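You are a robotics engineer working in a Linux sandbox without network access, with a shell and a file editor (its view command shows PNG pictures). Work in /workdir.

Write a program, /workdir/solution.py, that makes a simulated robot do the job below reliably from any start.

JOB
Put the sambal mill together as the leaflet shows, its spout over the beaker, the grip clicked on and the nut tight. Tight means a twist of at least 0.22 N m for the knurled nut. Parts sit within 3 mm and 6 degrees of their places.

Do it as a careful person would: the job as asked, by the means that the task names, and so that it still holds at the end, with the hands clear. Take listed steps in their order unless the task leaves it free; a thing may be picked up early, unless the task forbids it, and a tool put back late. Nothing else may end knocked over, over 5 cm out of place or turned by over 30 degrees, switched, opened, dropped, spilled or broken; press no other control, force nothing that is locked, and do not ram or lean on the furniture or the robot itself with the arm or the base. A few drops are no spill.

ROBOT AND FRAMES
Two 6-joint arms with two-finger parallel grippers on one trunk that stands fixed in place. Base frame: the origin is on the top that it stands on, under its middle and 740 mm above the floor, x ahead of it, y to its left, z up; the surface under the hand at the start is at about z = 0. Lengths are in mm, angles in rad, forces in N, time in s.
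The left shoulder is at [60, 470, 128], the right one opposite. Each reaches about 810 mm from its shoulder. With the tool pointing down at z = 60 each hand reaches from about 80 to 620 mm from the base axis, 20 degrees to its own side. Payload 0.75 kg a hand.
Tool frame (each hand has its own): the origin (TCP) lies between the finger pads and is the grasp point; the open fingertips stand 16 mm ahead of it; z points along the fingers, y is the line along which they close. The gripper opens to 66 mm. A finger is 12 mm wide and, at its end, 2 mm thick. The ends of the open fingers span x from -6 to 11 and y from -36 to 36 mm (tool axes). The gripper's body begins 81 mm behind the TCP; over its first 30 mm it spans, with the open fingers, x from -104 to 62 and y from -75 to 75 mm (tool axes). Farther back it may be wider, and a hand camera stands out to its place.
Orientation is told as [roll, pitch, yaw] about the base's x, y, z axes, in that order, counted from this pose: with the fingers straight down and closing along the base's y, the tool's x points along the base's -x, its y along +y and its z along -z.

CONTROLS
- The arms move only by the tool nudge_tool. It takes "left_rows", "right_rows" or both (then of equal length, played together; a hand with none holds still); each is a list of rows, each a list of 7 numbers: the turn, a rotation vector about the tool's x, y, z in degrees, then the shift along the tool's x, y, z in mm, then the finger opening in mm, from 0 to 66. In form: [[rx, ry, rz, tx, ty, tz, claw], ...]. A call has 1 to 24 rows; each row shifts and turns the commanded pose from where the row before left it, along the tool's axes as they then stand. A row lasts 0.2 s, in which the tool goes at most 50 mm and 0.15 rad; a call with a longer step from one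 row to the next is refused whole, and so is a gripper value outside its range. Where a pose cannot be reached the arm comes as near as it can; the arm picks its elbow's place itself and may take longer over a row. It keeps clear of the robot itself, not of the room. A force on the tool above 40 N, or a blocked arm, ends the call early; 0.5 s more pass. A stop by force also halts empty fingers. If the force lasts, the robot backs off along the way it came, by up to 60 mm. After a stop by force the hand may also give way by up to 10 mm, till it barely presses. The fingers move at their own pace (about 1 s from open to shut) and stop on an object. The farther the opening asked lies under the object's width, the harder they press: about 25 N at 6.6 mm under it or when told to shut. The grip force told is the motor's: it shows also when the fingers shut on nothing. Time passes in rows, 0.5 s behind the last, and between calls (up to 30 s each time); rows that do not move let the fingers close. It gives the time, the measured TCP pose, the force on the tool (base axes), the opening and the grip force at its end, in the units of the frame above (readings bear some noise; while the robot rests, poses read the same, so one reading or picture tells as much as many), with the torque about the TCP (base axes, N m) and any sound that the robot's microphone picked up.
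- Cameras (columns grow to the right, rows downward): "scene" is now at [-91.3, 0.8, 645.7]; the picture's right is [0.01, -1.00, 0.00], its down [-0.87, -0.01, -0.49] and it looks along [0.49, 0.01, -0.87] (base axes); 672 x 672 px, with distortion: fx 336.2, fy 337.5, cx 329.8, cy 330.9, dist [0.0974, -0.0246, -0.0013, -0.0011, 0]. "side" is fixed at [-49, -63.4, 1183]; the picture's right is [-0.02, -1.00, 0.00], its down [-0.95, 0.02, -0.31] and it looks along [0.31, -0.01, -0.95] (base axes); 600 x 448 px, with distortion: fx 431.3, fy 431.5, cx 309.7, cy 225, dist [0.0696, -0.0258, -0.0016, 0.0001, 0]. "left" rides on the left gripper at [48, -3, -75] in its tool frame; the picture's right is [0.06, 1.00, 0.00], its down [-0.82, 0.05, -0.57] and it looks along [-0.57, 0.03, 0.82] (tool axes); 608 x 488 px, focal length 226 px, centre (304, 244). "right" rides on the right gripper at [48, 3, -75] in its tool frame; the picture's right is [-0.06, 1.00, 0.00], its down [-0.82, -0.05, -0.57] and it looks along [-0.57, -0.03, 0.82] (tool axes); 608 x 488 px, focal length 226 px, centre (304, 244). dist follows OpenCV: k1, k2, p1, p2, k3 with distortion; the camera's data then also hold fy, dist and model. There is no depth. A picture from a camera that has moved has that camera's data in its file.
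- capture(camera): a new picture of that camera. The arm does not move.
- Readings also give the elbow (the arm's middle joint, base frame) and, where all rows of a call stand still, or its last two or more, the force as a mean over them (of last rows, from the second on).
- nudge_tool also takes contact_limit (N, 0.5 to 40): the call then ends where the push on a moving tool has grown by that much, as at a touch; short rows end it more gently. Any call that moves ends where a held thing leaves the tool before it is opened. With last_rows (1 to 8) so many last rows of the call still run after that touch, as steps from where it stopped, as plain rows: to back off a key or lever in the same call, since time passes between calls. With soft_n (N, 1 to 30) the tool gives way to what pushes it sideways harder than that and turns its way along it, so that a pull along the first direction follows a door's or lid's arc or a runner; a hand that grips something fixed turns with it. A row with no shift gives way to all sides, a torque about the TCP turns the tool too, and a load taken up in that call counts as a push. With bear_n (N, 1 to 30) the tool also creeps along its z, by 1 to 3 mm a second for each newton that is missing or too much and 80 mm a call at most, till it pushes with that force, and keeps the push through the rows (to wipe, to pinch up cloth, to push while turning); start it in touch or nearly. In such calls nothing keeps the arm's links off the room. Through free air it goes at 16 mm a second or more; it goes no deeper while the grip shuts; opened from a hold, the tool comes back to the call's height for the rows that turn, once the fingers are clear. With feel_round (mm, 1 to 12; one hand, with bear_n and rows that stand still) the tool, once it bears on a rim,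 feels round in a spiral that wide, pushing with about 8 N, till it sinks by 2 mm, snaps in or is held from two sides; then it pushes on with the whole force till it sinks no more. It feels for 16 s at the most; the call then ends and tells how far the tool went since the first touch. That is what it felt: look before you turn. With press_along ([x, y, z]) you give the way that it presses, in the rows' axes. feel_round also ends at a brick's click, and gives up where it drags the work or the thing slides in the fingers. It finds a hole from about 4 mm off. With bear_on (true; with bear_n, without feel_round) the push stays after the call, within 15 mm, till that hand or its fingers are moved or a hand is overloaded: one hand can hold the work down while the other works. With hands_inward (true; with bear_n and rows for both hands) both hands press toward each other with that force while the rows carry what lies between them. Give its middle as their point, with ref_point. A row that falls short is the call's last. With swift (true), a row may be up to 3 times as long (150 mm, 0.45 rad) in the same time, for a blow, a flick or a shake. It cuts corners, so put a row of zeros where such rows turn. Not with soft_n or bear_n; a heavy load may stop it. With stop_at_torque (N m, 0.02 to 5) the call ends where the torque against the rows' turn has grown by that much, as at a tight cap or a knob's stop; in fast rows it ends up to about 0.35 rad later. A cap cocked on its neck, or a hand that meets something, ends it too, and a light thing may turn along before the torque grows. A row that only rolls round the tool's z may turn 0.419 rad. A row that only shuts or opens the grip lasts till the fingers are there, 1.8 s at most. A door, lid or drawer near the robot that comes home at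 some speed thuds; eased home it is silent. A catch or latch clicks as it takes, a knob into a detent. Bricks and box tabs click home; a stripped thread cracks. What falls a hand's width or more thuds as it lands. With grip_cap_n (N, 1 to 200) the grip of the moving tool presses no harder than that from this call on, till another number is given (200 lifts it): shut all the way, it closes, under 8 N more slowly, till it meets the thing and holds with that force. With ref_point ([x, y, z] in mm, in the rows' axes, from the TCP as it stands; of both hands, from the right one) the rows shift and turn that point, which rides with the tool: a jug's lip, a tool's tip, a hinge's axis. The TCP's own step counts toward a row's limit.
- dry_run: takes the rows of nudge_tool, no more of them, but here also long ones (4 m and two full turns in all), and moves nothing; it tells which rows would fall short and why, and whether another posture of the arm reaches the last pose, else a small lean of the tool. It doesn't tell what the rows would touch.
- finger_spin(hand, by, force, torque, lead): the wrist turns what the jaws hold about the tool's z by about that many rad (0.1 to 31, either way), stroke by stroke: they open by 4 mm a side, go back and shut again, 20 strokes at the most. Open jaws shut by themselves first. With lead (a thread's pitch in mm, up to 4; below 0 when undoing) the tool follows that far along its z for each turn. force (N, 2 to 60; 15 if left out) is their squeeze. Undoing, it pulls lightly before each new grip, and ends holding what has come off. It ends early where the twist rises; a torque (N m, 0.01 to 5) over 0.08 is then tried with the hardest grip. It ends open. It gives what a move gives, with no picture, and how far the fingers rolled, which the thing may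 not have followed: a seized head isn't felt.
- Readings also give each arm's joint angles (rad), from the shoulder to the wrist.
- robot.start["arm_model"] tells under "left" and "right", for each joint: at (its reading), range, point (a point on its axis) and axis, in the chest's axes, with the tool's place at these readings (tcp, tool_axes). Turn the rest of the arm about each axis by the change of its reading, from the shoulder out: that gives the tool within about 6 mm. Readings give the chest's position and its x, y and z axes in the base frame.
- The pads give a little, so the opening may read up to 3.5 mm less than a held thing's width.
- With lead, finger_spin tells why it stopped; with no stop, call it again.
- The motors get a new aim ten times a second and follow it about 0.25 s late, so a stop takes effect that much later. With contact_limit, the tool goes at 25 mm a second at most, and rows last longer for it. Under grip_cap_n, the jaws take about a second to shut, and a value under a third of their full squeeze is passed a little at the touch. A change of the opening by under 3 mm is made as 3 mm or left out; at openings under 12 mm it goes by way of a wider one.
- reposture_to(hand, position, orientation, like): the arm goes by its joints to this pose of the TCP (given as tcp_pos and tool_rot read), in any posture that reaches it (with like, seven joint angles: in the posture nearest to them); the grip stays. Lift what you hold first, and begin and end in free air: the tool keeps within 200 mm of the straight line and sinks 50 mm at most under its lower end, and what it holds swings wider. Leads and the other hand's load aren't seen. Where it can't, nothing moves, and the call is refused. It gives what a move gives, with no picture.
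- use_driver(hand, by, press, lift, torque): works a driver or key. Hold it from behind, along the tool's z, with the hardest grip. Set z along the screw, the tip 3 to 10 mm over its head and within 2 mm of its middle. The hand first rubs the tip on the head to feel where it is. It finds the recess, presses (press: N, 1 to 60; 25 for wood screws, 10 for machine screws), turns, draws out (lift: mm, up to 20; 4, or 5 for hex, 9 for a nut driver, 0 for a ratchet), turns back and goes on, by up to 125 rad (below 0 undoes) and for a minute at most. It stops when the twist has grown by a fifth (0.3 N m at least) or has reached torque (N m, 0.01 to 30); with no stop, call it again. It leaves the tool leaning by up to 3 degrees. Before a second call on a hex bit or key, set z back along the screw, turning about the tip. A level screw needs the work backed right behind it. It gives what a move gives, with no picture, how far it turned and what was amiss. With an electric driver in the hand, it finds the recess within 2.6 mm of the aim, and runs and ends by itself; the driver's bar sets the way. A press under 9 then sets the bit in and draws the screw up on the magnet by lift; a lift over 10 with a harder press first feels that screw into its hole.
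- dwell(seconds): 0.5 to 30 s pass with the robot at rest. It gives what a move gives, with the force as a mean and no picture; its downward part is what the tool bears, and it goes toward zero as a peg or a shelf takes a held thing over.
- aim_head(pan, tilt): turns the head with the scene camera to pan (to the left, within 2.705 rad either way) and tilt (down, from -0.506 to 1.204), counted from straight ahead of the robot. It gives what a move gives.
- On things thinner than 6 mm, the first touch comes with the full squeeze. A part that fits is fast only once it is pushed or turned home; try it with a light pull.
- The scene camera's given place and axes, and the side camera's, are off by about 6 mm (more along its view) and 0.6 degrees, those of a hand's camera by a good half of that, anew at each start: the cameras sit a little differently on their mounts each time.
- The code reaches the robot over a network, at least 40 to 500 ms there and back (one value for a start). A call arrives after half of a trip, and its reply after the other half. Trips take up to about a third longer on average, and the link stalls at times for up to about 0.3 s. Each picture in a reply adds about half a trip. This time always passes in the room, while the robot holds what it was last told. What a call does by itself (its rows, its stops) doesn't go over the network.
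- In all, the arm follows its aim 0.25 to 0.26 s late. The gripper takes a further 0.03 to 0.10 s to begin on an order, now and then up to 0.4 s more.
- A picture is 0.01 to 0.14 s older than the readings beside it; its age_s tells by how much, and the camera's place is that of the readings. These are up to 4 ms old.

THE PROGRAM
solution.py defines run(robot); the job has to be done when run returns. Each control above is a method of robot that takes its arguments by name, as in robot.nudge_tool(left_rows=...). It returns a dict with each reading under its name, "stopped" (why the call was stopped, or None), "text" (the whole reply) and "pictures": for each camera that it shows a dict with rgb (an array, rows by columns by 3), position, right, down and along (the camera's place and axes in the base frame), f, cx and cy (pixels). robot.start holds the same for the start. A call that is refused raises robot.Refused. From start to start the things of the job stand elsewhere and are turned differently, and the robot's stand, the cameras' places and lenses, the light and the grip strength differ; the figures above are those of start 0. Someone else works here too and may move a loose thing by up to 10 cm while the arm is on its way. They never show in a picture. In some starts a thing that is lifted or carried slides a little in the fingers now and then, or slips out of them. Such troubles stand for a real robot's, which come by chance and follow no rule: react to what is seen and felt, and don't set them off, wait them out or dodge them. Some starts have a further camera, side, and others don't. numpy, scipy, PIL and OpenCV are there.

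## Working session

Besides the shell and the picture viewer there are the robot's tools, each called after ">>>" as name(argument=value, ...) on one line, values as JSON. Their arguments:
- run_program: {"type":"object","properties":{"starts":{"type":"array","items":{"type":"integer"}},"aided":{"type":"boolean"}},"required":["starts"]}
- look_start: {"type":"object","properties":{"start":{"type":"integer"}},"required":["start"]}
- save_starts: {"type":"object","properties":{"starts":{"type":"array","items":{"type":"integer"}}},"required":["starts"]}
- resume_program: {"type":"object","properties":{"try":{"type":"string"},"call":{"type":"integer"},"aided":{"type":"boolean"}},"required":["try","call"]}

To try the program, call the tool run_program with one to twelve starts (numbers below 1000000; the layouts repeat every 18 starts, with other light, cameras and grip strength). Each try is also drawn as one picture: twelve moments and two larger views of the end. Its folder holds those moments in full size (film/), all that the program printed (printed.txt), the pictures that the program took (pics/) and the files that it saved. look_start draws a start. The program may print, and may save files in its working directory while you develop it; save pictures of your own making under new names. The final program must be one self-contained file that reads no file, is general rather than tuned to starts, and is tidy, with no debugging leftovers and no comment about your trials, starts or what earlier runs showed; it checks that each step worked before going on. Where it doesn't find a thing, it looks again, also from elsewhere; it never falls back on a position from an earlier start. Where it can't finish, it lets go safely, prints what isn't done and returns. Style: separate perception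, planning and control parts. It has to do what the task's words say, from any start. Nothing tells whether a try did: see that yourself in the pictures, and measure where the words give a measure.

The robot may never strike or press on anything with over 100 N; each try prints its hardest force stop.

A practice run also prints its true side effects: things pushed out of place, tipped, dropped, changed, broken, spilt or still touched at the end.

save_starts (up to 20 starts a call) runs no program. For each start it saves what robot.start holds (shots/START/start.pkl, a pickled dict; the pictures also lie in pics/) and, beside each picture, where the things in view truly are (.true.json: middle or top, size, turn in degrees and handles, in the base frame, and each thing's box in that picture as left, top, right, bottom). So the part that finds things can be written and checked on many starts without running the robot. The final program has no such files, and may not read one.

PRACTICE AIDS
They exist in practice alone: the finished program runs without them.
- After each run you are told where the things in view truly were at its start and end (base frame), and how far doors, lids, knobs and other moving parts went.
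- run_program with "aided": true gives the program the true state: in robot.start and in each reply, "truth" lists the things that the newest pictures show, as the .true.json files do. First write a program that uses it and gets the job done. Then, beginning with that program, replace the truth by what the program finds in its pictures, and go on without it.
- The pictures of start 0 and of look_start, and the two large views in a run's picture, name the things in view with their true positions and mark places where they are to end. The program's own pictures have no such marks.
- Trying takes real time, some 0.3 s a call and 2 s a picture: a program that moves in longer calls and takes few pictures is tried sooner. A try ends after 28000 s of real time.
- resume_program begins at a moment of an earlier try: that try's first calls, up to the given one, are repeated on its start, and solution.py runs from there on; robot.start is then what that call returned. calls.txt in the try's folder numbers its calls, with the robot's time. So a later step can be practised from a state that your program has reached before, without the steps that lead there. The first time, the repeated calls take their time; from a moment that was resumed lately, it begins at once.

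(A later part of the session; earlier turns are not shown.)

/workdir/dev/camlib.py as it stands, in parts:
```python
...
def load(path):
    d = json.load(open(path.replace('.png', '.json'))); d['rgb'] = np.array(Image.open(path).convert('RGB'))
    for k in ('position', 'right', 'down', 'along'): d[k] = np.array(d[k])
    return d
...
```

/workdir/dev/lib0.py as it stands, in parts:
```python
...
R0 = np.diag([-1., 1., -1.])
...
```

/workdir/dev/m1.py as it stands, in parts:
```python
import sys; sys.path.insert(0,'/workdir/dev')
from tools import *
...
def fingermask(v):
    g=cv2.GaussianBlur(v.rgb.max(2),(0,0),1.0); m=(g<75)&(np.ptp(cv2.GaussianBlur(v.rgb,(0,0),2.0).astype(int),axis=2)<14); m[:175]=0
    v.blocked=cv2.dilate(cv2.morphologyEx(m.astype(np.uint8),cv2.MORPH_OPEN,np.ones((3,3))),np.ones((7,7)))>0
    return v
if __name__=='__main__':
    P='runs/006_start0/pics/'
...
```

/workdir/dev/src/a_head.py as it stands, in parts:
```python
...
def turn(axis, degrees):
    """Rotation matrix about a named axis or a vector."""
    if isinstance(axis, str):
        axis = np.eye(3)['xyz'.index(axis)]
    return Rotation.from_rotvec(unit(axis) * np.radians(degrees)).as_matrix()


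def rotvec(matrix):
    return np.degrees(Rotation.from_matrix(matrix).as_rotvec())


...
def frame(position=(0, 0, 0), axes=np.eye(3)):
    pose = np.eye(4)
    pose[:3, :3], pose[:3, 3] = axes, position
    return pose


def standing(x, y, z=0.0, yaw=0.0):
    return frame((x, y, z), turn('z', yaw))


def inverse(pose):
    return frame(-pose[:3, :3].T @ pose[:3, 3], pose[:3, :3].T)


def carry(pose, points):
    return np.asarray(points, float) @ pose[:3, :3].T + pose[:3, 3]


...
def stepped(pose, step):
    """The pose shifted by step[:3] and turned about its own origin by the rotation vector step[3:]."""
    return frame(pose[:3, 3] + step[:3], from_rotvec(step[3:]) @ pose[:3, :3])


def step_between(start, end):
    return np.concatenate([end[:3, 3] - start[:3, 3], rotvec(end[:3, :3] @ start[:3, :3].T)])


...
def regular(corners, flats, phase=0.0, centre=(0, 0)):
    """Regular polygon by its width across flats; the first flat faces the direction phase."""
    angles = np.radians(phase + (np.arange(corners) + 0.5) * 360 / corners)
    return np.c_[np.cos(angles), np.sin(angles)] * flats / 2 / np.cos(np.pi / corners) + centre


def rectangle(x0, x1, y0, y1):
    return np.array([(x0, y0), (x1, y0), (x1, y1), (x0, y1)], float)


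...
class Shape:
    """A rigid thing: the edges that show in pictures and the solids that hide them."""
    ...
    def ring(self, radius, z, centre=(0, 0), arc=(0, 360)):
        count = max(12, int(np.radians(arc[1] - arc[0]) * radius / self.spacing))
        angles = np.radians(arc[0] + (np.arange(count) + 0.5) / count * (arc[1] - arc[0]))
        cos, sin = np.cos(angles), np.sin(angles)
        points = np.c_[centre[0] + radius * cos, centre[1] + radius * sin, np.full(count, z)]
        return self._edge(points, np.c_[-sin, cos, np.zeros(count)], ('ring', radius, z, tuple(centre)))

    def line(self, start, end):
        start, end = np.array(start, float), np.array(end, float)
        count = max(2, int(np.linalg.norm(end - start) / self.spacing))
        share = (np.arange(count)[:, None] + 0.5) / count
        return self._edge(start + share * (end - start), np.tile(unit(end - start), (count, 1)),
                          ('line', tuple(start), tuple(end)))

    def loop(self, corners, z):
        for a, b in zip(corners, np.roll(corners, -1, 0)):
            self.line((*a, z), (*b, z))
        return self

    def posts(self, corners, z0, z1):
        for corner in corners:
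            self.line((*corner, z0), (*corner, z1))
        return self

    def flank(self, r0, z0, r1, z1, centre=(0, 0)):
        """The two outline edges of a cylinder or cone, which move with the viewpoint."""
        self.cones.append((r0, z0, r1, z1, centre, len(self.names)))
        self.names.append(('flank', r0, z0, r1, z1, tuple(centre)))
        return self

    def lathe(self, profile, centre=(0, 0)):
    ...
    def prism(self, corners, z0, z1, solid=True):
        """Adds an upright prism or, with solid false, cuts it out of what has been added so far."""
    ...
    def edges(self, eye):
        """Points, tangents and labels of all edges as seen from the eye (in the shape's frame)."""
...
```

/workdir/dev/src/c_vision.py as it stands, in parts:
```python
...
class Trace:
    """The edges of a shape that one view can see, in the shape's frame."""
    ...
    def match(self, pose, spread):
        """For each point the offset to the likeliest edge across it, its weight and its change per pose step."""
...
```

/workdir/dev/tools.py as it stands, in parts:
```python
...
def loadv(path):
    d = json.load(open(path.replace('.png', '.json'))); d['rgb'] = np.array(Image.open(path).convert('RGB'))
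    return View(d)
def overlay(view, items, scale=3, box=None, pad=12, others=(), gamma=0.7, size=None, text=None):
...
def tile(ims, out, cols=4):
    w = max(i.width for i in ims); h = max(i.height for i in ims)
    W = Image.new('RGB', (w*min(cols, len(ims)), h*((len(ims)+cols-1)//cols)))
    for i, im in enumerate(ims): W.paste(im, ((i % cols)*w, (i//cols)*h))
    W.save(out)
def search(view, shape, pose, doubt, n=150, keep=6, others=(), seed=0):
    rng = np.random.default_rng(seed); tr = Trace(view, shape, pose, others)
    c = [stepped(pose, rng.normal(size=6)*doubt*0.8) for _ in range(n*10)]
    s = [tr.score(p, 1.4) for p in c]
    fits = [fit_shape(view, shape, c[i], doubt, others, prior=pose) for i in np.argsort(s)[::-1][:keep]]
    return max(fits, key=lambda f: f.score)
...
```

View /workdir/v/a.png

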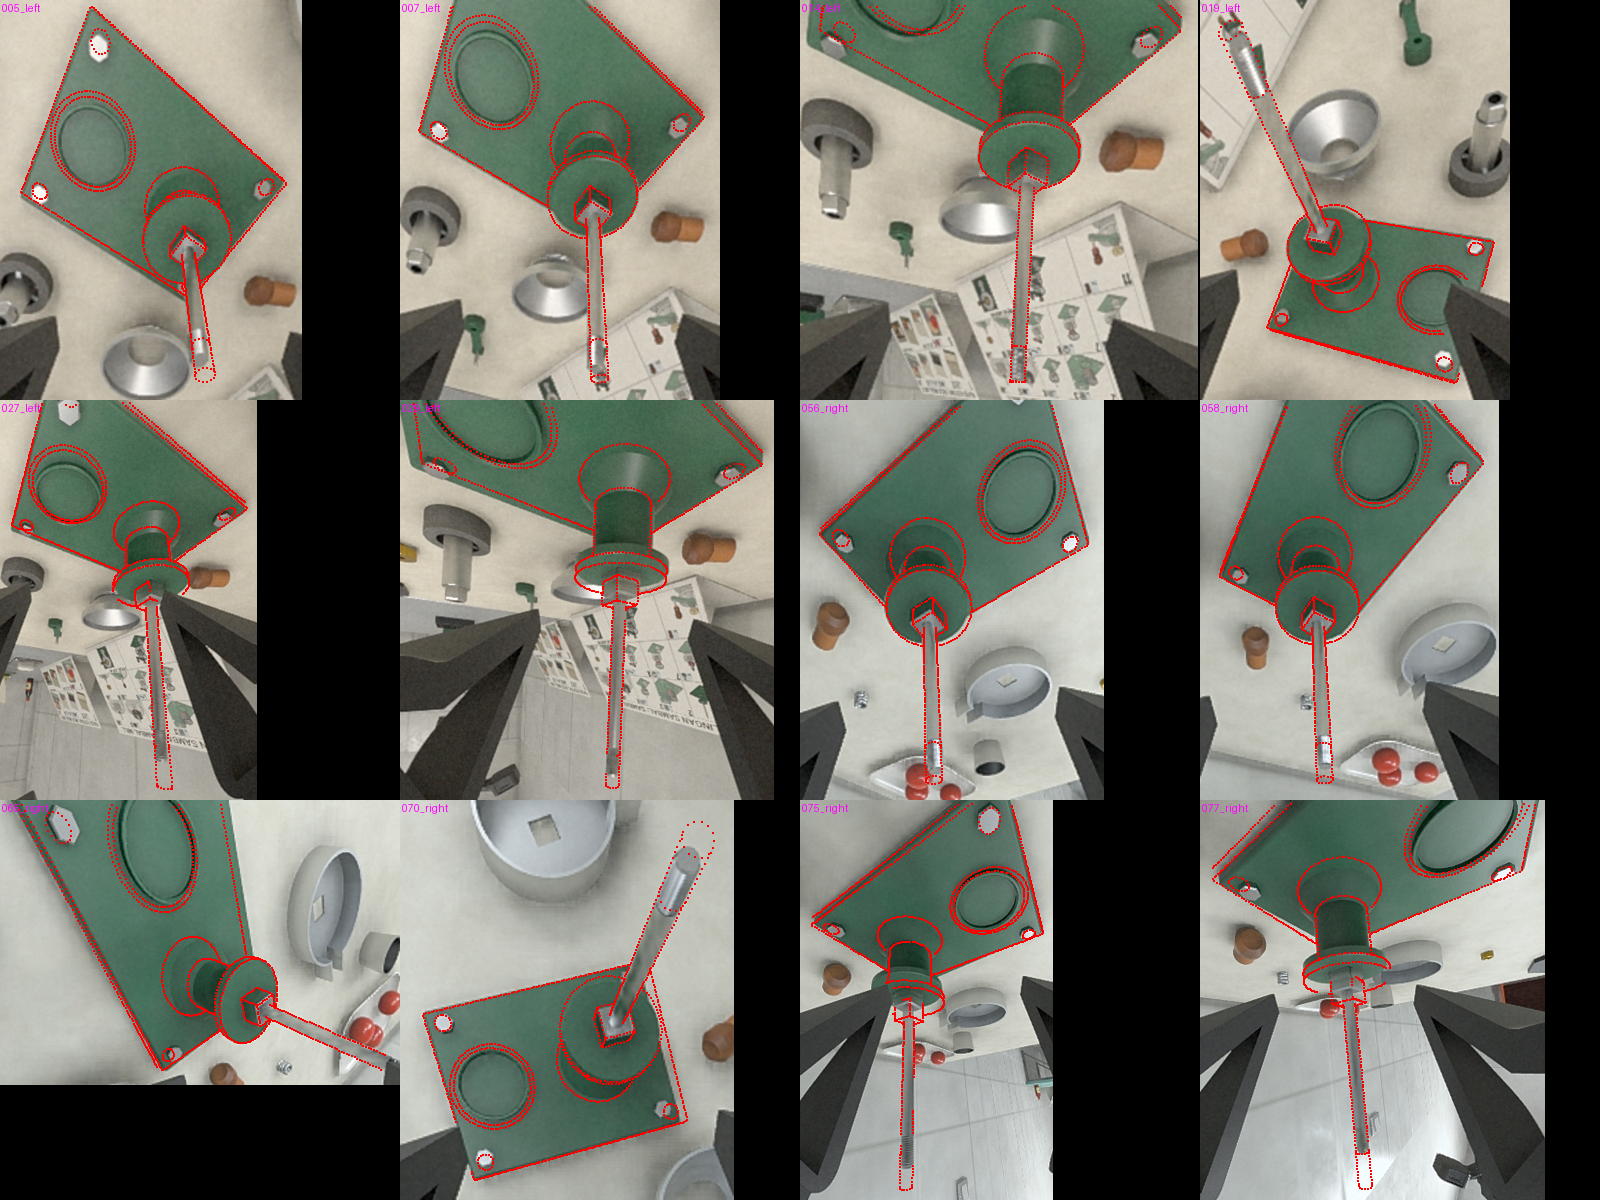

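```bash
cd /workdir; cat > dev/joint.py <<'EOF'
import sys; sys.path.insert(0,'/workdir/dev')
from tools import *
from m1 import fingermask
import inspect
def defaults(fn): return {k: float(p.default) for k, p in inspect.signature(fn).parameters.items()}
def joint(objs, views, Ds, spreads, free, sig=3.0, camdoubt=(10,10,10,3,3,3), fixed=()):
    """objs: list of [fn, params, pose, posedoubt]; Ds[i]: true world -> read world of view i"""
    idx = []
    for k, (fn, par, pose, pd) in enumerate(objs):
        idx += [(k, n) for n in par if k in free and n not in fixed]
    npar = len(idx); no = len(objs); N = npar + 6*no + 6*len(views)
    p0 = [o[2].copy() for o in objs]; v0 = {kn: objs[kn[0]][1][kn[1]] for kn in idx}
    for sp in spreads:
        shapes = [o[0](**o[1]) for o in objs]
        pert = {(k, n): objs[k][0](**{**objs[k][1], n: objs[k][1][n]+0.002}) for k, n in idx}
        H = np.zeros((N, N)); g = np.zeros(N); sc = []
        for i, v in enumerate(views):
            tot = [0, 1e-9]
            for k, s in enumerate(shapes):
                P = Ds[i] @ objs[k][2]
                oth = [(shapes[j], Ds[i] @ objs[j][2]) for j in range(no) if j != k]
                t = Trace(v, s, P, oth)
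                if len(t.points) < 8: continue
                off, w, ch = t.match(P, sp); tot[0] += w.sum(); tot[1] += t.lengths.sum(); w = w*0.4/max(sp, 1)
                eye = carry(inverse(P), v.eye); allp = s.edges(eye)[0]
                from scipy.spatial import cKDTree
                keep = cKDTree(allp).query(t.points)[1]
                J = np.zeros((len(off), N)); pull = ch[:, :3] @ P[:3, :3]
                for a, (kk, n) in enumerate(idx):
                    if kk == k:
                        q = pert[kk, n].edges(eye)[0]
                        if len(q) == len(allp): J[:, a] = ((q[keep]-allp[keep])*pull).sum(1)/0.002
                J[:, npar+6*k:npar+6*k+6] = ch
                W = carry(P, t.points)
                J[:, npar+6*no+6*i:npar+6*no+6*i+6] = np.c_[ch[:, :3], np.radians(np.cross(W-v.eye, ch[:, :3]))]
                H += J.T @ (J*w[:, None]); g += J.T @ (w*off)
            sc.append(tot[0]/tot[1])
            a = npar+6*no+6*i; H[a:a+6, a:a+6] += np.diag(1/np.array(camdoubt)**2.)
        for a, kn in enumerate(idx): H[a, a] += 1/sig**2; g[a] += (v0[kn]-objs[kn[0]][1][kn[1]])/sig**2
        for k in range(no):
            a = npar+6*k; B = np.diag(1/np.array(objs[k][3])**2.); H[a:a+6, a:a+6] += B; g[a:a+6] += B @ step_between(objs[k][2], p0[k])
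        d = np.linalg.solve(H, g)
        for a, (k, n) in enumerate(idx): objs[k][1][n] += d[a]
        for k in range(no): objs[k][2] = stepped(objs[k][2], d[npar+6*k:npar+6*k+6])
        for i, v in enumerate(views):
            e = frame(v.eye); Ds[i] = stepped(e, d[npar+6*no+6*i:][:6]) @ inverse(e) @ Ds[i]
    sd = np.sqrt(np.diag(np.linalg.inv(H)))
    for k in free:
        print(objs[k][0].__name__, ','.join('%s=%.1f' % (n, objs[k][1][n]) + ('?' if sd[a] > 0.5 else '') for a, (kk, n) in enumerate(idx) if kk == k), '| pose', objs[k][2][:3, 3], rotvec(objs[k][2][:3, :3]))
    print('scores', np.array(sc))
def beaker(R=28,H=45,RI=26.5,RB=28,FL=2,RF=26):
    s=Shape(); s.lathe([(0,0),(RB,0),(R,H),(RI,H),(RF,FL),(0,FL)]); return s.ring(R,H).ring(RI,H).ring(RB,0).ring(RF,FL).flank(RB,0,R,H)
def pan(R=55,H=28,RI=51,FL=3,SQ=20,SL=80,SO=14,SI=11,SH=28):
    s=Shape(); s.lathe([(0,0),(R,0),(R,H),(RI,H),(RI,FL),(0,FL)]); sq=regular(4,SQ); s.prism(sq,-1,FL,False).loop(sq,FL)
    s.prism(rectangle(-SO,SO,-SL,-50),0,SH).prism(rectangle(-SI,SI,-SL-1,-45),FL,H+1,False)
    s.ring(R,H,arc=(-75,255)).ring(RI,H,arc=(-77,257)).ring(R,0,arc=(-75,255)).ring(RI,FL,arc=(-77,257)).flank(R,0,R,H)
    for g in (-1,1):
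        s.line((g*SO,-54,SH),(g*SO,-SL,SH)).line((g*SI,-51,SH),(g*SI,-SL,SH)).line((g*SO,-54,0),(g*SO,-SL,0)).line((g*SO,-SL,0),(g*SO,-SL,SH)).line((g*SI,-51,FL),(g*SI,-SL,FL))
    return s.line((-SO,-SL,FL),(SO,-SL,FL))
def stone(R=29,H=22,SQ=19.5):
    s=Shape(); s.lathe([(0,0),(R,0),(R,H),(0,H)]); sq=regular(4,SQ); return s.prism(sq,-1,H+1,False).loop(sq,H).ring(R,H).ring(R,0).flank(R,0,R,H)
def spacer(R=9,H=10,RI=6):
    s=Shape(0.8); s.lathe([(RI,0),(R,0),(R,H),(RI,H)]); return s.ring(R,H).ring(R,0).ring(RI,H).ring(RI,0).flank(R,0,R,H)
def runner(R=29,H=26,RI=19,RT=12,TZ=68,AF=18,HZ=78.5,TOP=80,RB=5.5,AT=15.5):
    s=Shape(1.2); s.lathe([(RI,0),(R,0),(R,H),(RI,H)]).lathe([(RB,0),(RT,0),(RT,TZ),(RB,TZ)])
    hx=regular(6,AF,30); s.prism(hx,TZ-1,HZ).loop(hx,HZ).loop(hx,TZ).posts(hx,TZ,HZ).loop(regular(6,AT,30),TOP)
    return s.ring(R,H).ring(R,0).ring(RI,H).flank(R,0,R,H).flank(RT,H,RT,TZ).ring(RT,TZ).ring(RB,TOP)
def hopper(R=51,H=46,RI=48,LZ=36,LI=37,RH=21,HZ=15,RS=33,SZ=7,RN=27,NZ=14):
    s=Shape(); s.lathe([(RS-3,0),(RS,0),(RS,SZ),(RN,NZ),(R,LZ),(R,H),(RI,H),(RI,LI),(RH,HZ),(RH,HZ-3),(RS-3,SZ)])
    return s.ring(R,H).ring(RI,H).ring(R,LZ).ring(RI,LI).ring(RH,HZ).ring(RS,0).ring(RS,SZ).flank(R,LZ,R,H).flank(RS,0,RS,SZ).flank(RN,NZ,R,LZ)
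def crank(R=17,H=13,RC=15,HC=15,RB=5.5,L=85,RE=11,EH=10,W=8,AH=10,PR=3.5,PH=35,A0=0):
    s=Shape(1.2); s.lathe([(RB,0),(R,0),(R,H),(RC,H),(RC,HC),(RB,HC)]).prism(rectangle(12,L,-W,W),A0,AH).lathe([(0,0),(RE,0),(RE,EH),(PR,EH),(PR,PH),(0,PH)],(L,0))
    s.ring(R,0).ring(R,H).ring(RC,HC).ring(RB,HC).flank(R,0,R,H).ring(RE,0,(L,0)).ring(RE,EH,(L,0),(-135,135)).flank(RE,0,RE,EH,(L,0)).flank(PR,EH,PR,PH,(L,0)).ring(PR,PH,(L,0)).ring(PR,EH,(L,0))
    for g in (-1,1): s.line((16,g*W,AH),(L-8,g*W,AH)).line((16,g*W,A0),(L-8,g*W,A0))
    return s
def spring(R=9.5,H=18,RI=6.5):
    s=Shape(0.8); s.lathe([(RI,0),(R,0),(R,H),(RI,H)]); return s.ring(R,H-1).ring(R,1).ring(RI,H-1).flank(R,0,R,H)
def nut(R=17,H=15,RI=4.7):
    s=Shape(1.0); s.lathe([(RI,0),(R,0),(R,H),(RI,H)]); return s.ring(R,H).ring(R,0).ring(RI,H).flank(R,0,R,H)
def grip(R0=11,Z0=24,R1=15,Z1=31,Z2=42,R3=10,H=48):
    s=Shape(1.0); s.lathe([(0,0),(R0,0),(R0,Z0),(R1,Z1),(R1,Z2),(R3,H),(0,H)])
    return s.ring(R0,0).ring(R1,Z1).ring(R1,Z2).ring(R3,H).flank(R0,0,R0,Z0).flank(R0,Z0,R1,Z1).flank(R1,Z1,R1,Z2).flank(R1,Z2,R3,H)
def T0():
    return {'beaker':standing(452,362),'pan':standing(360,222,0,98)@frame((0,12.5,0)),'stone':standing(136,192,0,44),'spacer':standing(237,312),'runner':standing(242,-116,0,-6),'hopper':standing(394,-116),
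     'crank':standing(367,-318,0,-66)@frame((-39.5,0,0)),'spring':standing(522,126),'nut':standing(182,-227),'grip':standing(456,21,14,23)@frame((0,0,0),turn('y',-84))@frame((0,0,-24))}
if __name__=='__main__':
    P='runs/005_start0/pics/'; ims=[]; T=T0()
    for fn,names,fixed in ((stone,('021_left','024_left'),('R',)),(spacer,('028_left','031_left'),('R',)),(pan,('036_left','038_left'),('R',)),(beaker,('043_left','045_left'),('R',)),(nut,('059_right','062_right'),('R',)),(runner,('066_right','069_right'),('R',)),(crank,('073_right','076_right'),('R',)),(hopper,('080_right','083_right'),('R',)),(grip,('087_right','090_right'),('H',))):
        views=[fingermask(loadv(P+n+'.png')) for n in names]; par={k:v+0.013 for k,v in defaults(fn).items()}; p=T[fn.__name__]
        Ds=[search(v,fn(**par),p,np.array([8,8,8,3,3,4.]),n=150).pose@inverse(p) for v in views]
        objs=[[fn,par,p,[.01]*6]]
        joint(objs,views,Ds,(3,3,2,2,2,1.3,1.3,1,1,1,1),[0],fixed=fixed)
        ims+=[overlay(v,[(fn(**par),D@objs[0][2])],size=300) for v,D in zip(views,Ds)]
    tile(ims,'v/a.png',6)
EOF
python3 dev/joint.py
```

```text
stone H=21.9,SQ=20.7 | pose [136. 192.   0.] [ 0.  0. 44.]
scores [0.81 0.87]
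spacer H=10.6,RI=5.8 | pose [237. 312.   0.] [-0.  0. -0.]
scores [0.79 0.72]
pan H=27.3,RI=51.9,FL=1.9,SQ=21.3,SL=81.9?,SO=12.2,SI=11.6,SH=27.3? | pose [347.62 220.26   0.  ] [ 0.  0. 98.]
scores [0.51 0.37]
beaker H=45.7?,RI=28.0,RB=27.3,FL=4.0?,RF=23.2 | pose [452. 362.  -0.] [ 0. -0.  0.]
scores [0.63 0.27]
nut H=14.8,RI=5.3 | pose [ 182. -227.    0.] [-0.  0.  0.]
scores [0.87 0.73]
runner H=21.1,RI=18.8,RT=12.5,TZ=66.6,AF=20.3,HZ=78.7,TOP=80.0?,RB=5.5?,AT=15.5? | pose [ 242. -116.    0.] [-0.  0. -6.]
scores [0.68 0.75]
crank H=13.7,RC=15.2,HC=17.1,RB=5.3,L=85.6,RE=10.9,EH=10.5,W=8.0,AH=10.4,PR=4.0,PH=33.9,A0=0.9 | pose [ 350.93 -281.91   -0.  ] [  0.   0. -66.]
scores [0.73 0.82]
hopper H=45.5,RI=48.1,LZ=35.3,LI=36.0,RH=20.0,HZ=12.4,RS=32.9,SZ=7.2,RN=27.0?,NZ=14.0? | pose [ 394. -116.    0.] [-0.  0.  0.]
scores [0.55 0.65]
grip R0=11.7,Z0=25.6?,R1=14.6,Z1=29.9,Z2=41.9,R3=10.0? | pose [477.97  30.33  11.49] [ 16.84 -82.78  18.71]
scores [0.53 0.63]
```

View /workdir/v/a.png

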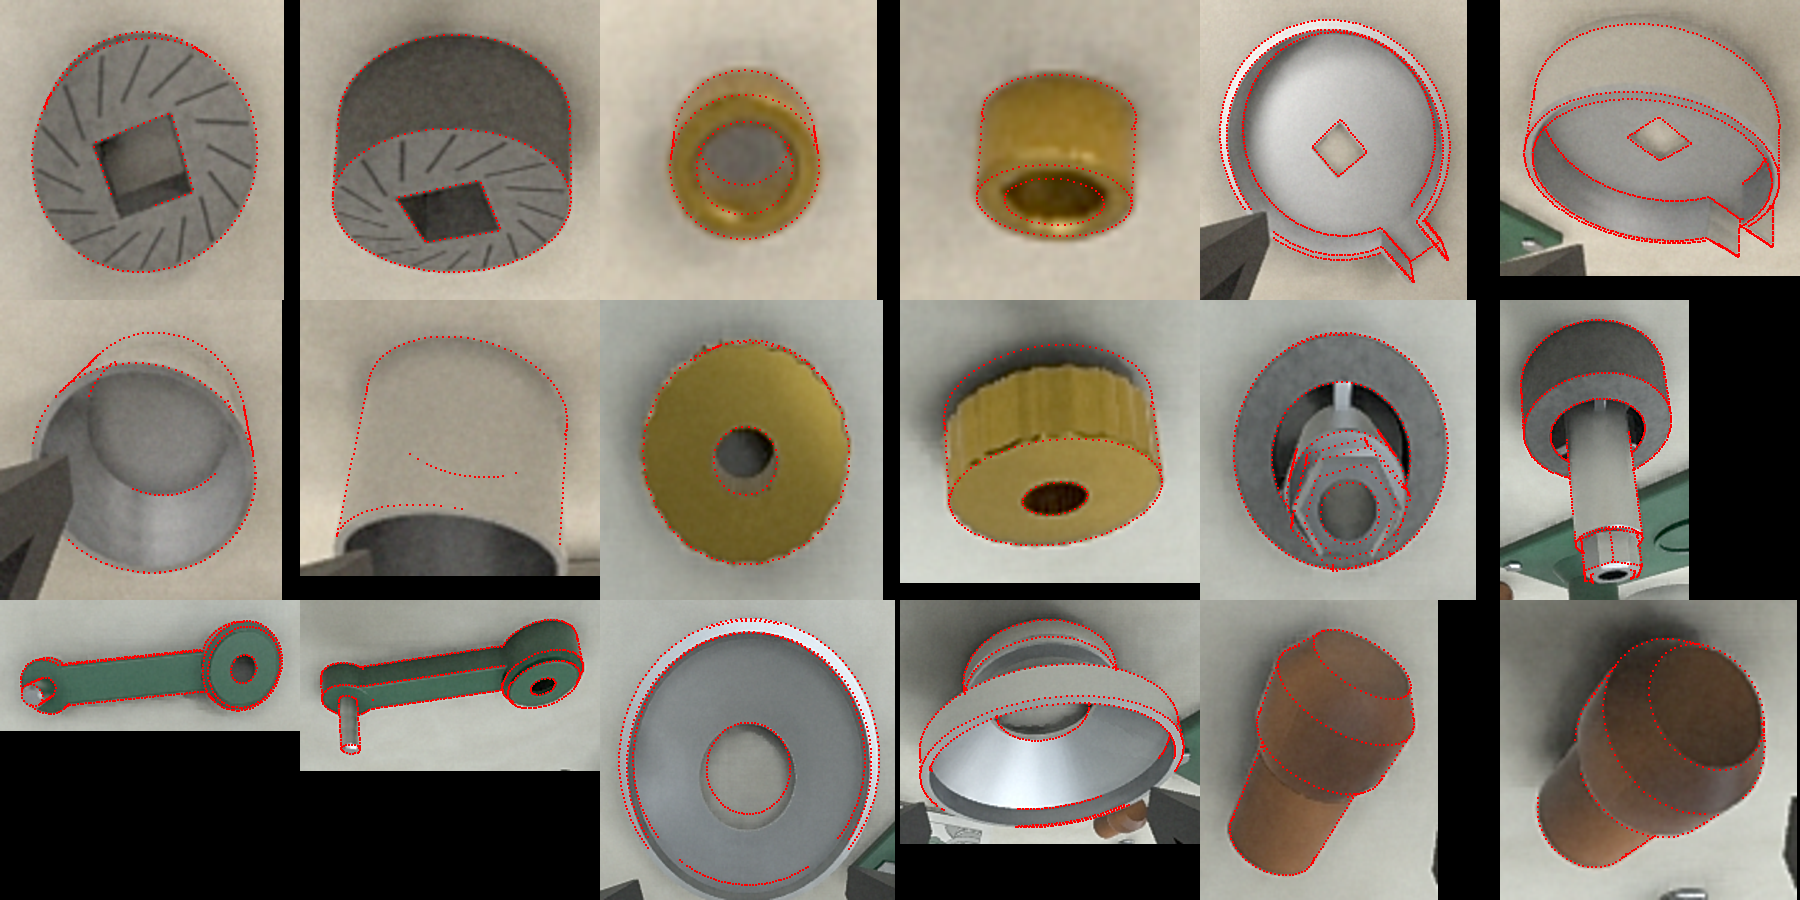

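```bash
cd /workdir; cat > dev/j2.py <<'EOF'
from joint import *
def base(X0=-118,X1=56,Y=65,H=8,bx0=-105,bx1=44,by=53,BH=12,RX=-80,RO=31,RI=29,RH=11,FR=30,F0=70,F1=76,PR=19,CR=32,CZ=22,BW=19,BZ=92,SR=4.7,TOP=212,TH=192,BAF=12):
    s=Shape(2.0)
    pl=rectangle(X0,X1,-Y,Y); s.prism(pl,0,H).loop(pl,H).loop(pl,0)
    for x in (bx0,bx1):
        for y in (-by,by): s.ring(BAF/2,BH,(x,y))
    s.ring(RO,RH,(RX,0)).ring(RI,RH,(RX,0))
    s.lathe([(0,0),(CR,0),(CR,H),(PR,CZ),(PR,F0),(FR,F0),(FR,F1),(SR,F1),(SR,TOP),(0,TOP)])
    s.ring(FR,F0).ring(FR,F1).ring(PR,CZ).ring(CR,H).flank(PR,CZ,PR,F0).flank(SR,BZ,SR,TH).flank(SR,TH,SR,TOP).ring(SR,TOP).ring(SR,TH)
    sq=regular(4,BW); s.prism(sq,F1,BZ).loop(sq,F1).loop(sq,BZ).posts(sq,F1,BZ)
    return s
if __name__=='__main__':
    P='runs/006_start0/pics/'
    names=['005_left','007_left','009_left','012_left','014_left','016_left','019_left','022_left','025_left','027_left','029_left','056_right','058_right','060_right','063_right','065_right','068_right','070_right','073_right','075_right','077_right']
    views=[fingermask(loadv(P+n+'.png')) for n in names]; T=T0()
    par={k:v+0.013 for k,v in defaults(base).items()}; p=standing(335,31,0,0)
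    objs=[[base,par,p,[5,5,.01,.01,.01,3]]]
    for fn,up in ((runner,dict(H=22,RT=12.5,TZ=67,AF=20)),(hopper,{}),(pan,dict(RI=52,FL=2,SQ=21)),(stone,dict(SQ=21)),(crank,dict(H=14,HC=17)),(grip,{})):
        objs.append([fn,{**defaults(fn),**up},T[fn.__name__],[.3,.3,.01,.01,.01,.5] if fn is not grip else [2,2,2,3,3,3]])
    def best(v,shapes,D0):
        pr=D0@objs[0][2]
        return search(v,shapes,pr,np.array([5,5,5,1.5,1.5,2.]),n=100).pose@inverse(objs[0][2])
    Ds=[stepped(p,np.array([2,-2,4,-3,-1.5,0] if 'left' in n else [2,6,8,2,-4,2.]))@inverse(p) for n in names]
    for it in range(3):
        s=base(**par); Ds=[best(v,s,D) for v,D in zip(views,Ds)]
        joint(objs,views,Ds,(4,3,3,2,2,1.3,1.3,1,1),[0],sig=5)
    pickle.dump((names,Ds,objs[0][1:3]),open('v/j2.pkl','wb'))
    s=base(**par)
    tile([overlay(v,[(s,D@objs[0][2])],size=400,text=n) for v,D,n in list(zip(views,Ds,names))[::2]],'v/a.png',4)
EOF
time PYTHONPATH=dev python3 dev/j2.py
```

```text
Traceback (most recent call last):
  File "/workdir/dev/j2.py", line 1, in <module>
    from joint import *
  File "/workdir/dev/joint.py", line 2, in <module>
    from tools import *
  File "/workdir/dev/tools.py", line 2, in <module>
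    import numpy as np, cv2
ModuleNotFoundError: No module named 'cv2'

real	0m0.146s
user	0m0.199s
sys	0m0.028s
```

View /workdir/v/a.png

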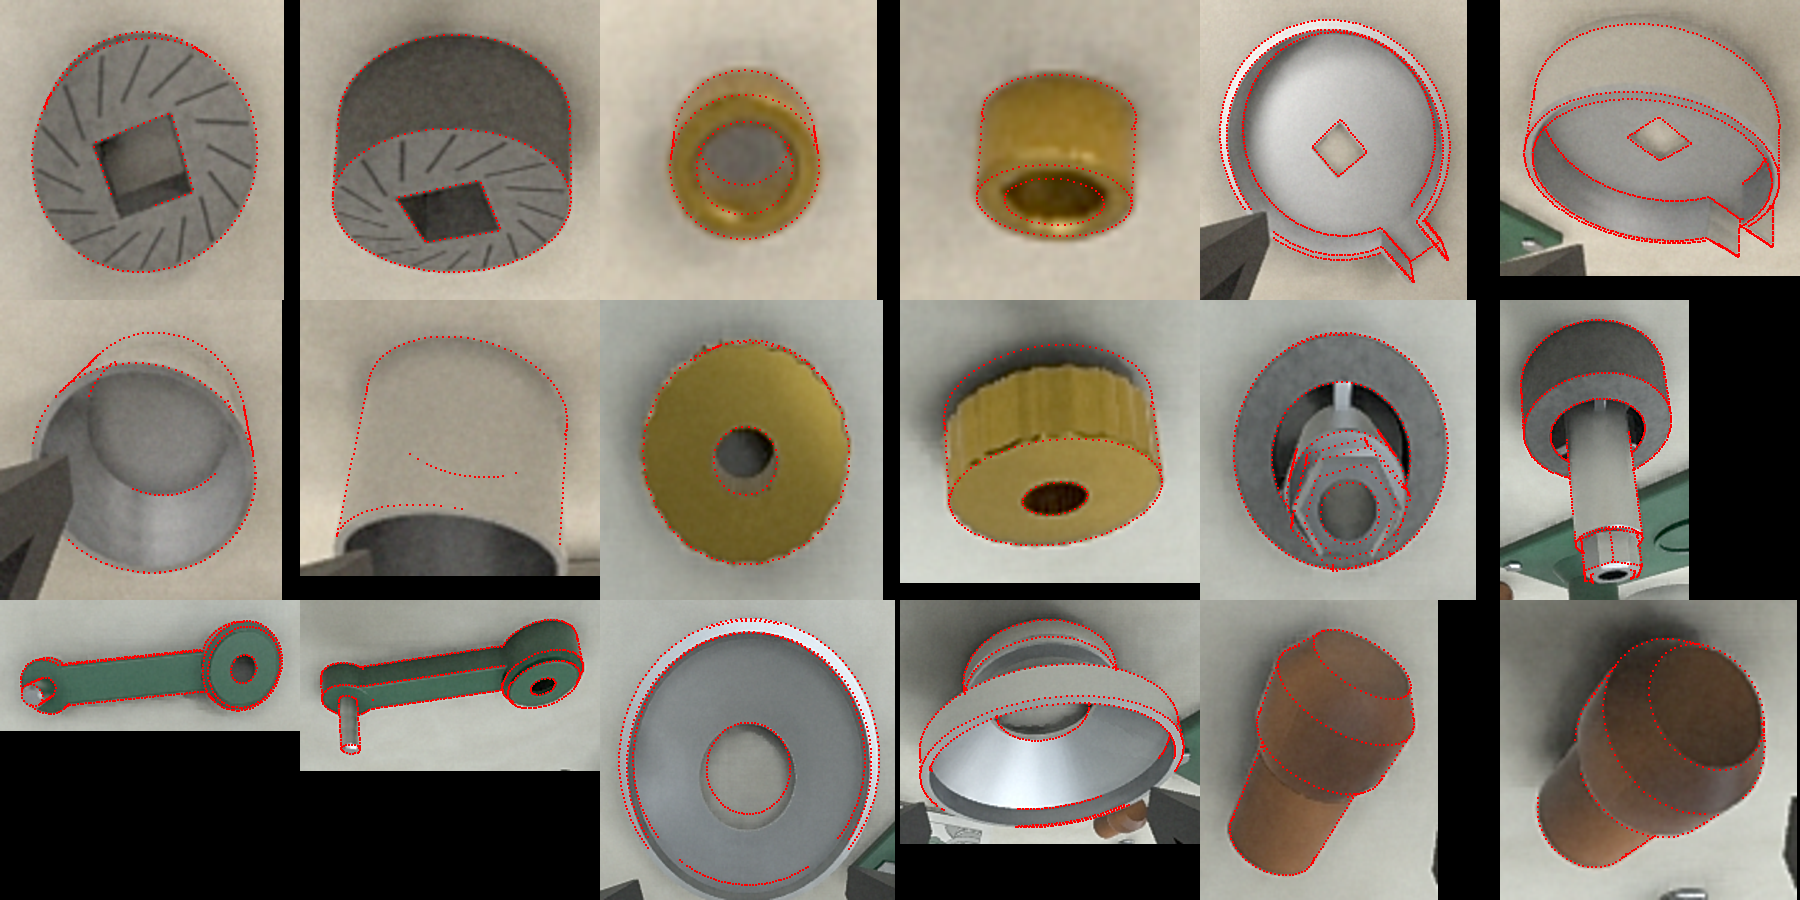

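```bash
cd /workdir
time python3 dev/j2.py
```

```text
base X0=-127.9,X1=54.4,Y=68.9,H=8.8,bx0=-113.4,bx1=40.4,by=54.4,BH=15.3,RX=-90.5,RO=27.8,RI=27.8,RH=10.6,FR=32.8,F0=68.3,F1=71.1,PR=20.5,CR=32.8,CZ=23.8,BW=19.7,BZ=88.2,SR=4.7,TOP=215.9,TH=197.1,BAF=13.0 | pose [339.24  32.2    0.  ] [-0.02 -0.   -0.04]
scores [0.51 0.46 0.44 0.47 0.37 0.35 0.41 0.43 0.43 0.52 0.47 0.49 0.58 0.62 0.42 0.36 0.42 0.61 0.5  0.52 0.53]
base X0=-130.5,X1=54.4,Y=69.5,H=8.6,bx0=-115.7,bx1=40.5,by=55.5,BH=13.8,RX=-92.6,RO=27.5,RI=27.5,RH=11.2,FR=34.1,F0=69.0,F1=69.2,PR=21.1,CR=33.7,CZ=23.0,BW=20.4,BZ=85.7,SR=4.8,TOP=216.3,TH=196.0,BAF=13.3 | pose [341.25  30.9    0.01] [-0.02  0.    0.02]
scores [0.56 0.58 0.56 0.56 0.57 0.54 0.55 0.54 0.58 0.59 0.57 0.71 0.69 0.69 0.71 0.66 0.69 0.7  0.72 0.68 0.63]
base X0=-130.5,X1=54.3,Y=69.5,H=8.8,bx0=-115.8,bx1=40.4,by=55.5,BH=13.8,RX=-92.8,RO=27.5,RI=27.5,RH=11.3,FR=34.1,F0=69.0,F1=69.1,PR=21.2,CR=33.7?,CZ=23.0,BW=20.4,BZ=85.7,SR=4.8,TOP=216.3,TH=196.0,BAF=13.3 | pose [341.32  30.91   0.01] [-0.03  0.01  0.01]
scores [0.56 0.57 0.56 0.57 0.58 0.54 0.55 0.54 0.58 0.59 0.57 0.72 0.68 0.69 0.71 0.67 0.69 0.7  0.73 0.7  0.67]
real	1m32.302s
user	2m11.420s
sys	0m3.972s
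```

```bash
cd /workdir; cat > dev/j3.py <<'EOF'
from j2 import *
P='runs/006_start0/pics/'
names,Ds,(par,p)=pickle.load(open('v/j2.pkl','rb'))
views=[fingermask(loadv(P+n+'.png')) for n in names]; T=T0()
par.update(RO=31.51,RI=28.51,F0=63.01,F1=69.01,BW=20.01)
objs=[[base,par,p,[5,5,.01,.01,.01,3]]]
for fn,up in ((runner,dict(H=22,RT=12.5,TZ=67,AF=20)),(hopper,{}),(pan,dict(RI=52,FL=2,SQ=21)),(stone,dict(SQ=21)),(crank,dict(H=14,HC=17)),(grip,{})):
    objs.append([fn,{**{k:v+.013 for k,v in defaults(fn).items()},**{k:v+.013 for k,v in up.items()}},T[fn.__name__],[.3,.3,.01,.01,.01,.5] if fn is not grip else [2,2,2,3,3,3]])
joint(objs,views,Ds,(1.3,1.3,1,1,1,1,.8,.8,.8,.8),[0,1,2,3],sig=2)
pickle.dump((names,Ds,objs[0][1:3]),open('v/j3.pkl','wb'))
s=base(**par)
for n,v,D in zip(names,views,Ds):
    tc=inverse(D)@v.pose; st=step_between(v.pose,tc); print(n,'eye',v.eye,'true-read',st[:3],st[3:],'in cam',v.pose[:3,:3].T@st[3:])
i=names.index('077_right');j=names.index('075_right');k=names.index('070_right')
tile([overlay(views[i],[(s,Ds[i]@objs[0][2])],box=(150,0,450,260),scale=2.6,gamma=.5),overlay(views[k],[(s,Ds[k]@objs[0][2])],size=680,gamma=.5)],'v/a.png',4)
EOF
python3 dev/j3.py
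```

```text
base X0=-130.1,X1=53.9,Y=69.2,H=8.6,bx0=-115.5,bx1=40.1,by=55.3,BH=13.6,RX=-92.4,RO=28.9,RI=27.5,RH=10.3,FR=33.9,F0=63.4,F1=68.6,PR=21.2,CR=33.7?,CZ=22.7,BW=20.3,BZ=85.1,SR=4.8,TOP=215.4,TH=195.1,BAF=13.3 | pose [341.25  30.65   0.02] [-0.02  0.01 -0.03]
runner R=28.9,H=21.1,RI=18.7,RT=12.5,TZ=66.7,AF=19.2,HZ=77.5,TOP=80.0,RB=5.4,AT=13.5 | pose [ 241.9  -116.34    0.  ] [ 0.   -0.   -5.76]
hopper R=50.8,H=45.6,RI=48.0,LZ=35.3,LI=35.8,RH=23.6,HZ=9.3,RS=32.9,SZ=5.1,RN=28.2?,NZ=12.8? | pose [ 394.51 -116.2    -0.  ] [-0.   -0.   -0.19]
pan R=54.9,H=27.7,RI=51.8,FL=4.1,SQ=21.3,SL=79.8,SO=13.7,SI=11.1,SH=28.0 | pose [347.78 220.67  -0.  ] [ 0.    0.   98.03]
scores [0.54 0.55 0.53 0.55 0.56 0.51 0.53 0.53 0.55 0.56 0.55 0.68 0.65 0.69 0.7  0.64 0.66 0.67 0.69 0.67 0.66]
005_left eye [265.  111.7 353.3] true-read [-2.3   4.17  5.33] [0.49 0.59 0.34] in cam [ 0.73  0.09 -0.4 ]
007_left eye [229.8 169.  306.2] true-read [-2.34  5.97  3.97] [0.5  0.71 0.11] in cam [ 0.8  -0.01 -0.35]
009_left eye [176.4 125.7 307.5] true-read [-2.49  3.55  3.67] [0.25 0.47 0.34] in cam [ 0.53  0.31 -0.19]
012_left eye [293.2 195.6 307.8] true-read [-1.44  7.62  3.16] [ 0.55  0.82 -0.13] in cam [ 0.66 -0.41 -0.62]
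014_left eye [207.4 212.7 219. ] true-read [-3.79  6.32 -0.1 ] [ 0.38  0.79 -0.14] in cam [ 0.75 -0.11 -0.47]
016_left eye [178.5 174.2 246.4] true-read [-2.61  3.17  3.69] [ 0.26  0.64 -0.1 ] in cam [0.47 0.51 0.01]
019_left eye [223.4 160.5 295.3] true-read [4.12 4.15 5.13] [0.37 0.67 0.02] in cam [-0.56  0.51 -0.05]
022_left eye [253.  111.2 347.4] true-read [5.38 2.98 5.58] [0.46 0.53 0.19] in cam [-0.61  0.38 -0.09]
025_left eye [222.9 181.5 294.6] true-read [-2.65  5.99  2.93] [0.48 0.71 0.1 ] in cam [ 0.79  0.01 -0.36]
027_left eye [211.  155.3 177.1] true-read [-3.2   6.15  2.56] [ 0.48  0.65 -0.07] in cam [ 0.74 -0.15 -0.31]
029_left eye [242.  169.  135.4] true-read [-4.34  5.83 -0.27] [0.59 0.38 0.24] in cam [0.69 0.27 0.  ]
056_right eye [ 236.1 -119.3  307.5] true-read [-0.65 -6.66  3.74] [-0.14  3.23 -3.12] in cam [ 1.67 -1.69  3.82]
058_right eye [182.2 -73.  307.1] true-read [-0.13 -4.08  3.61] [ 0.11  2.5  -3.62] in cam [ 1.9  -2.66  2.95]
060_right eye [ 302.  -137.1  306.9] true-read [ 0.72 -7.52  4.35] [-0.47  3.61 -2.5 ] in cam [ 0.72 -0.77  4.29]
063_right eye [ 216.9 -159.3  216.9] true-read [-0.64 -7.43  0.34] [ 0.36  4.17 -2.49] in cam [ 1.6  -2.52  3.85]
065_right eye [ 186.5 -122.1  244.5] true-read [ 2.66 -5.52  3.31] [ 0.49  4.01 -2.51] in cam [ 0.56 -3.66  2.99]
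068_right eye [ 230.9 -105.7  293.7] true-read [ 7.64 -7.78  0.95] [ 0.38  3.92 -2.73] in cam [-1.43 -2.89  3.53]
070_right eye [256.8 -54.8 346.6] true-read [ 7.9  -5.69  2.69] [-0.19  3.29 -3.21] in cam [-1.46 -3.25  2.91]
073_right eye [ 231.7 -126.6  293.9] true-read [-0.93 -6.82  3.31] [ 0.01  3.43 -3.06] in cam [ 1.62 -1.92  3.85]
075_right eye [217.3 -99.7 175. ] true-read [ 0.21 -7.01  3.16] [-0.33  3.37 -3.44] in cam [ 1.68 -2.34  3.87]
077_right eye [ 248.5 -115.   130.1] true-read [-1.57 -6.88  0.7 ] [-0.    3.54 -2.96] in cam [ 1.65 -3.01  3.09]
```

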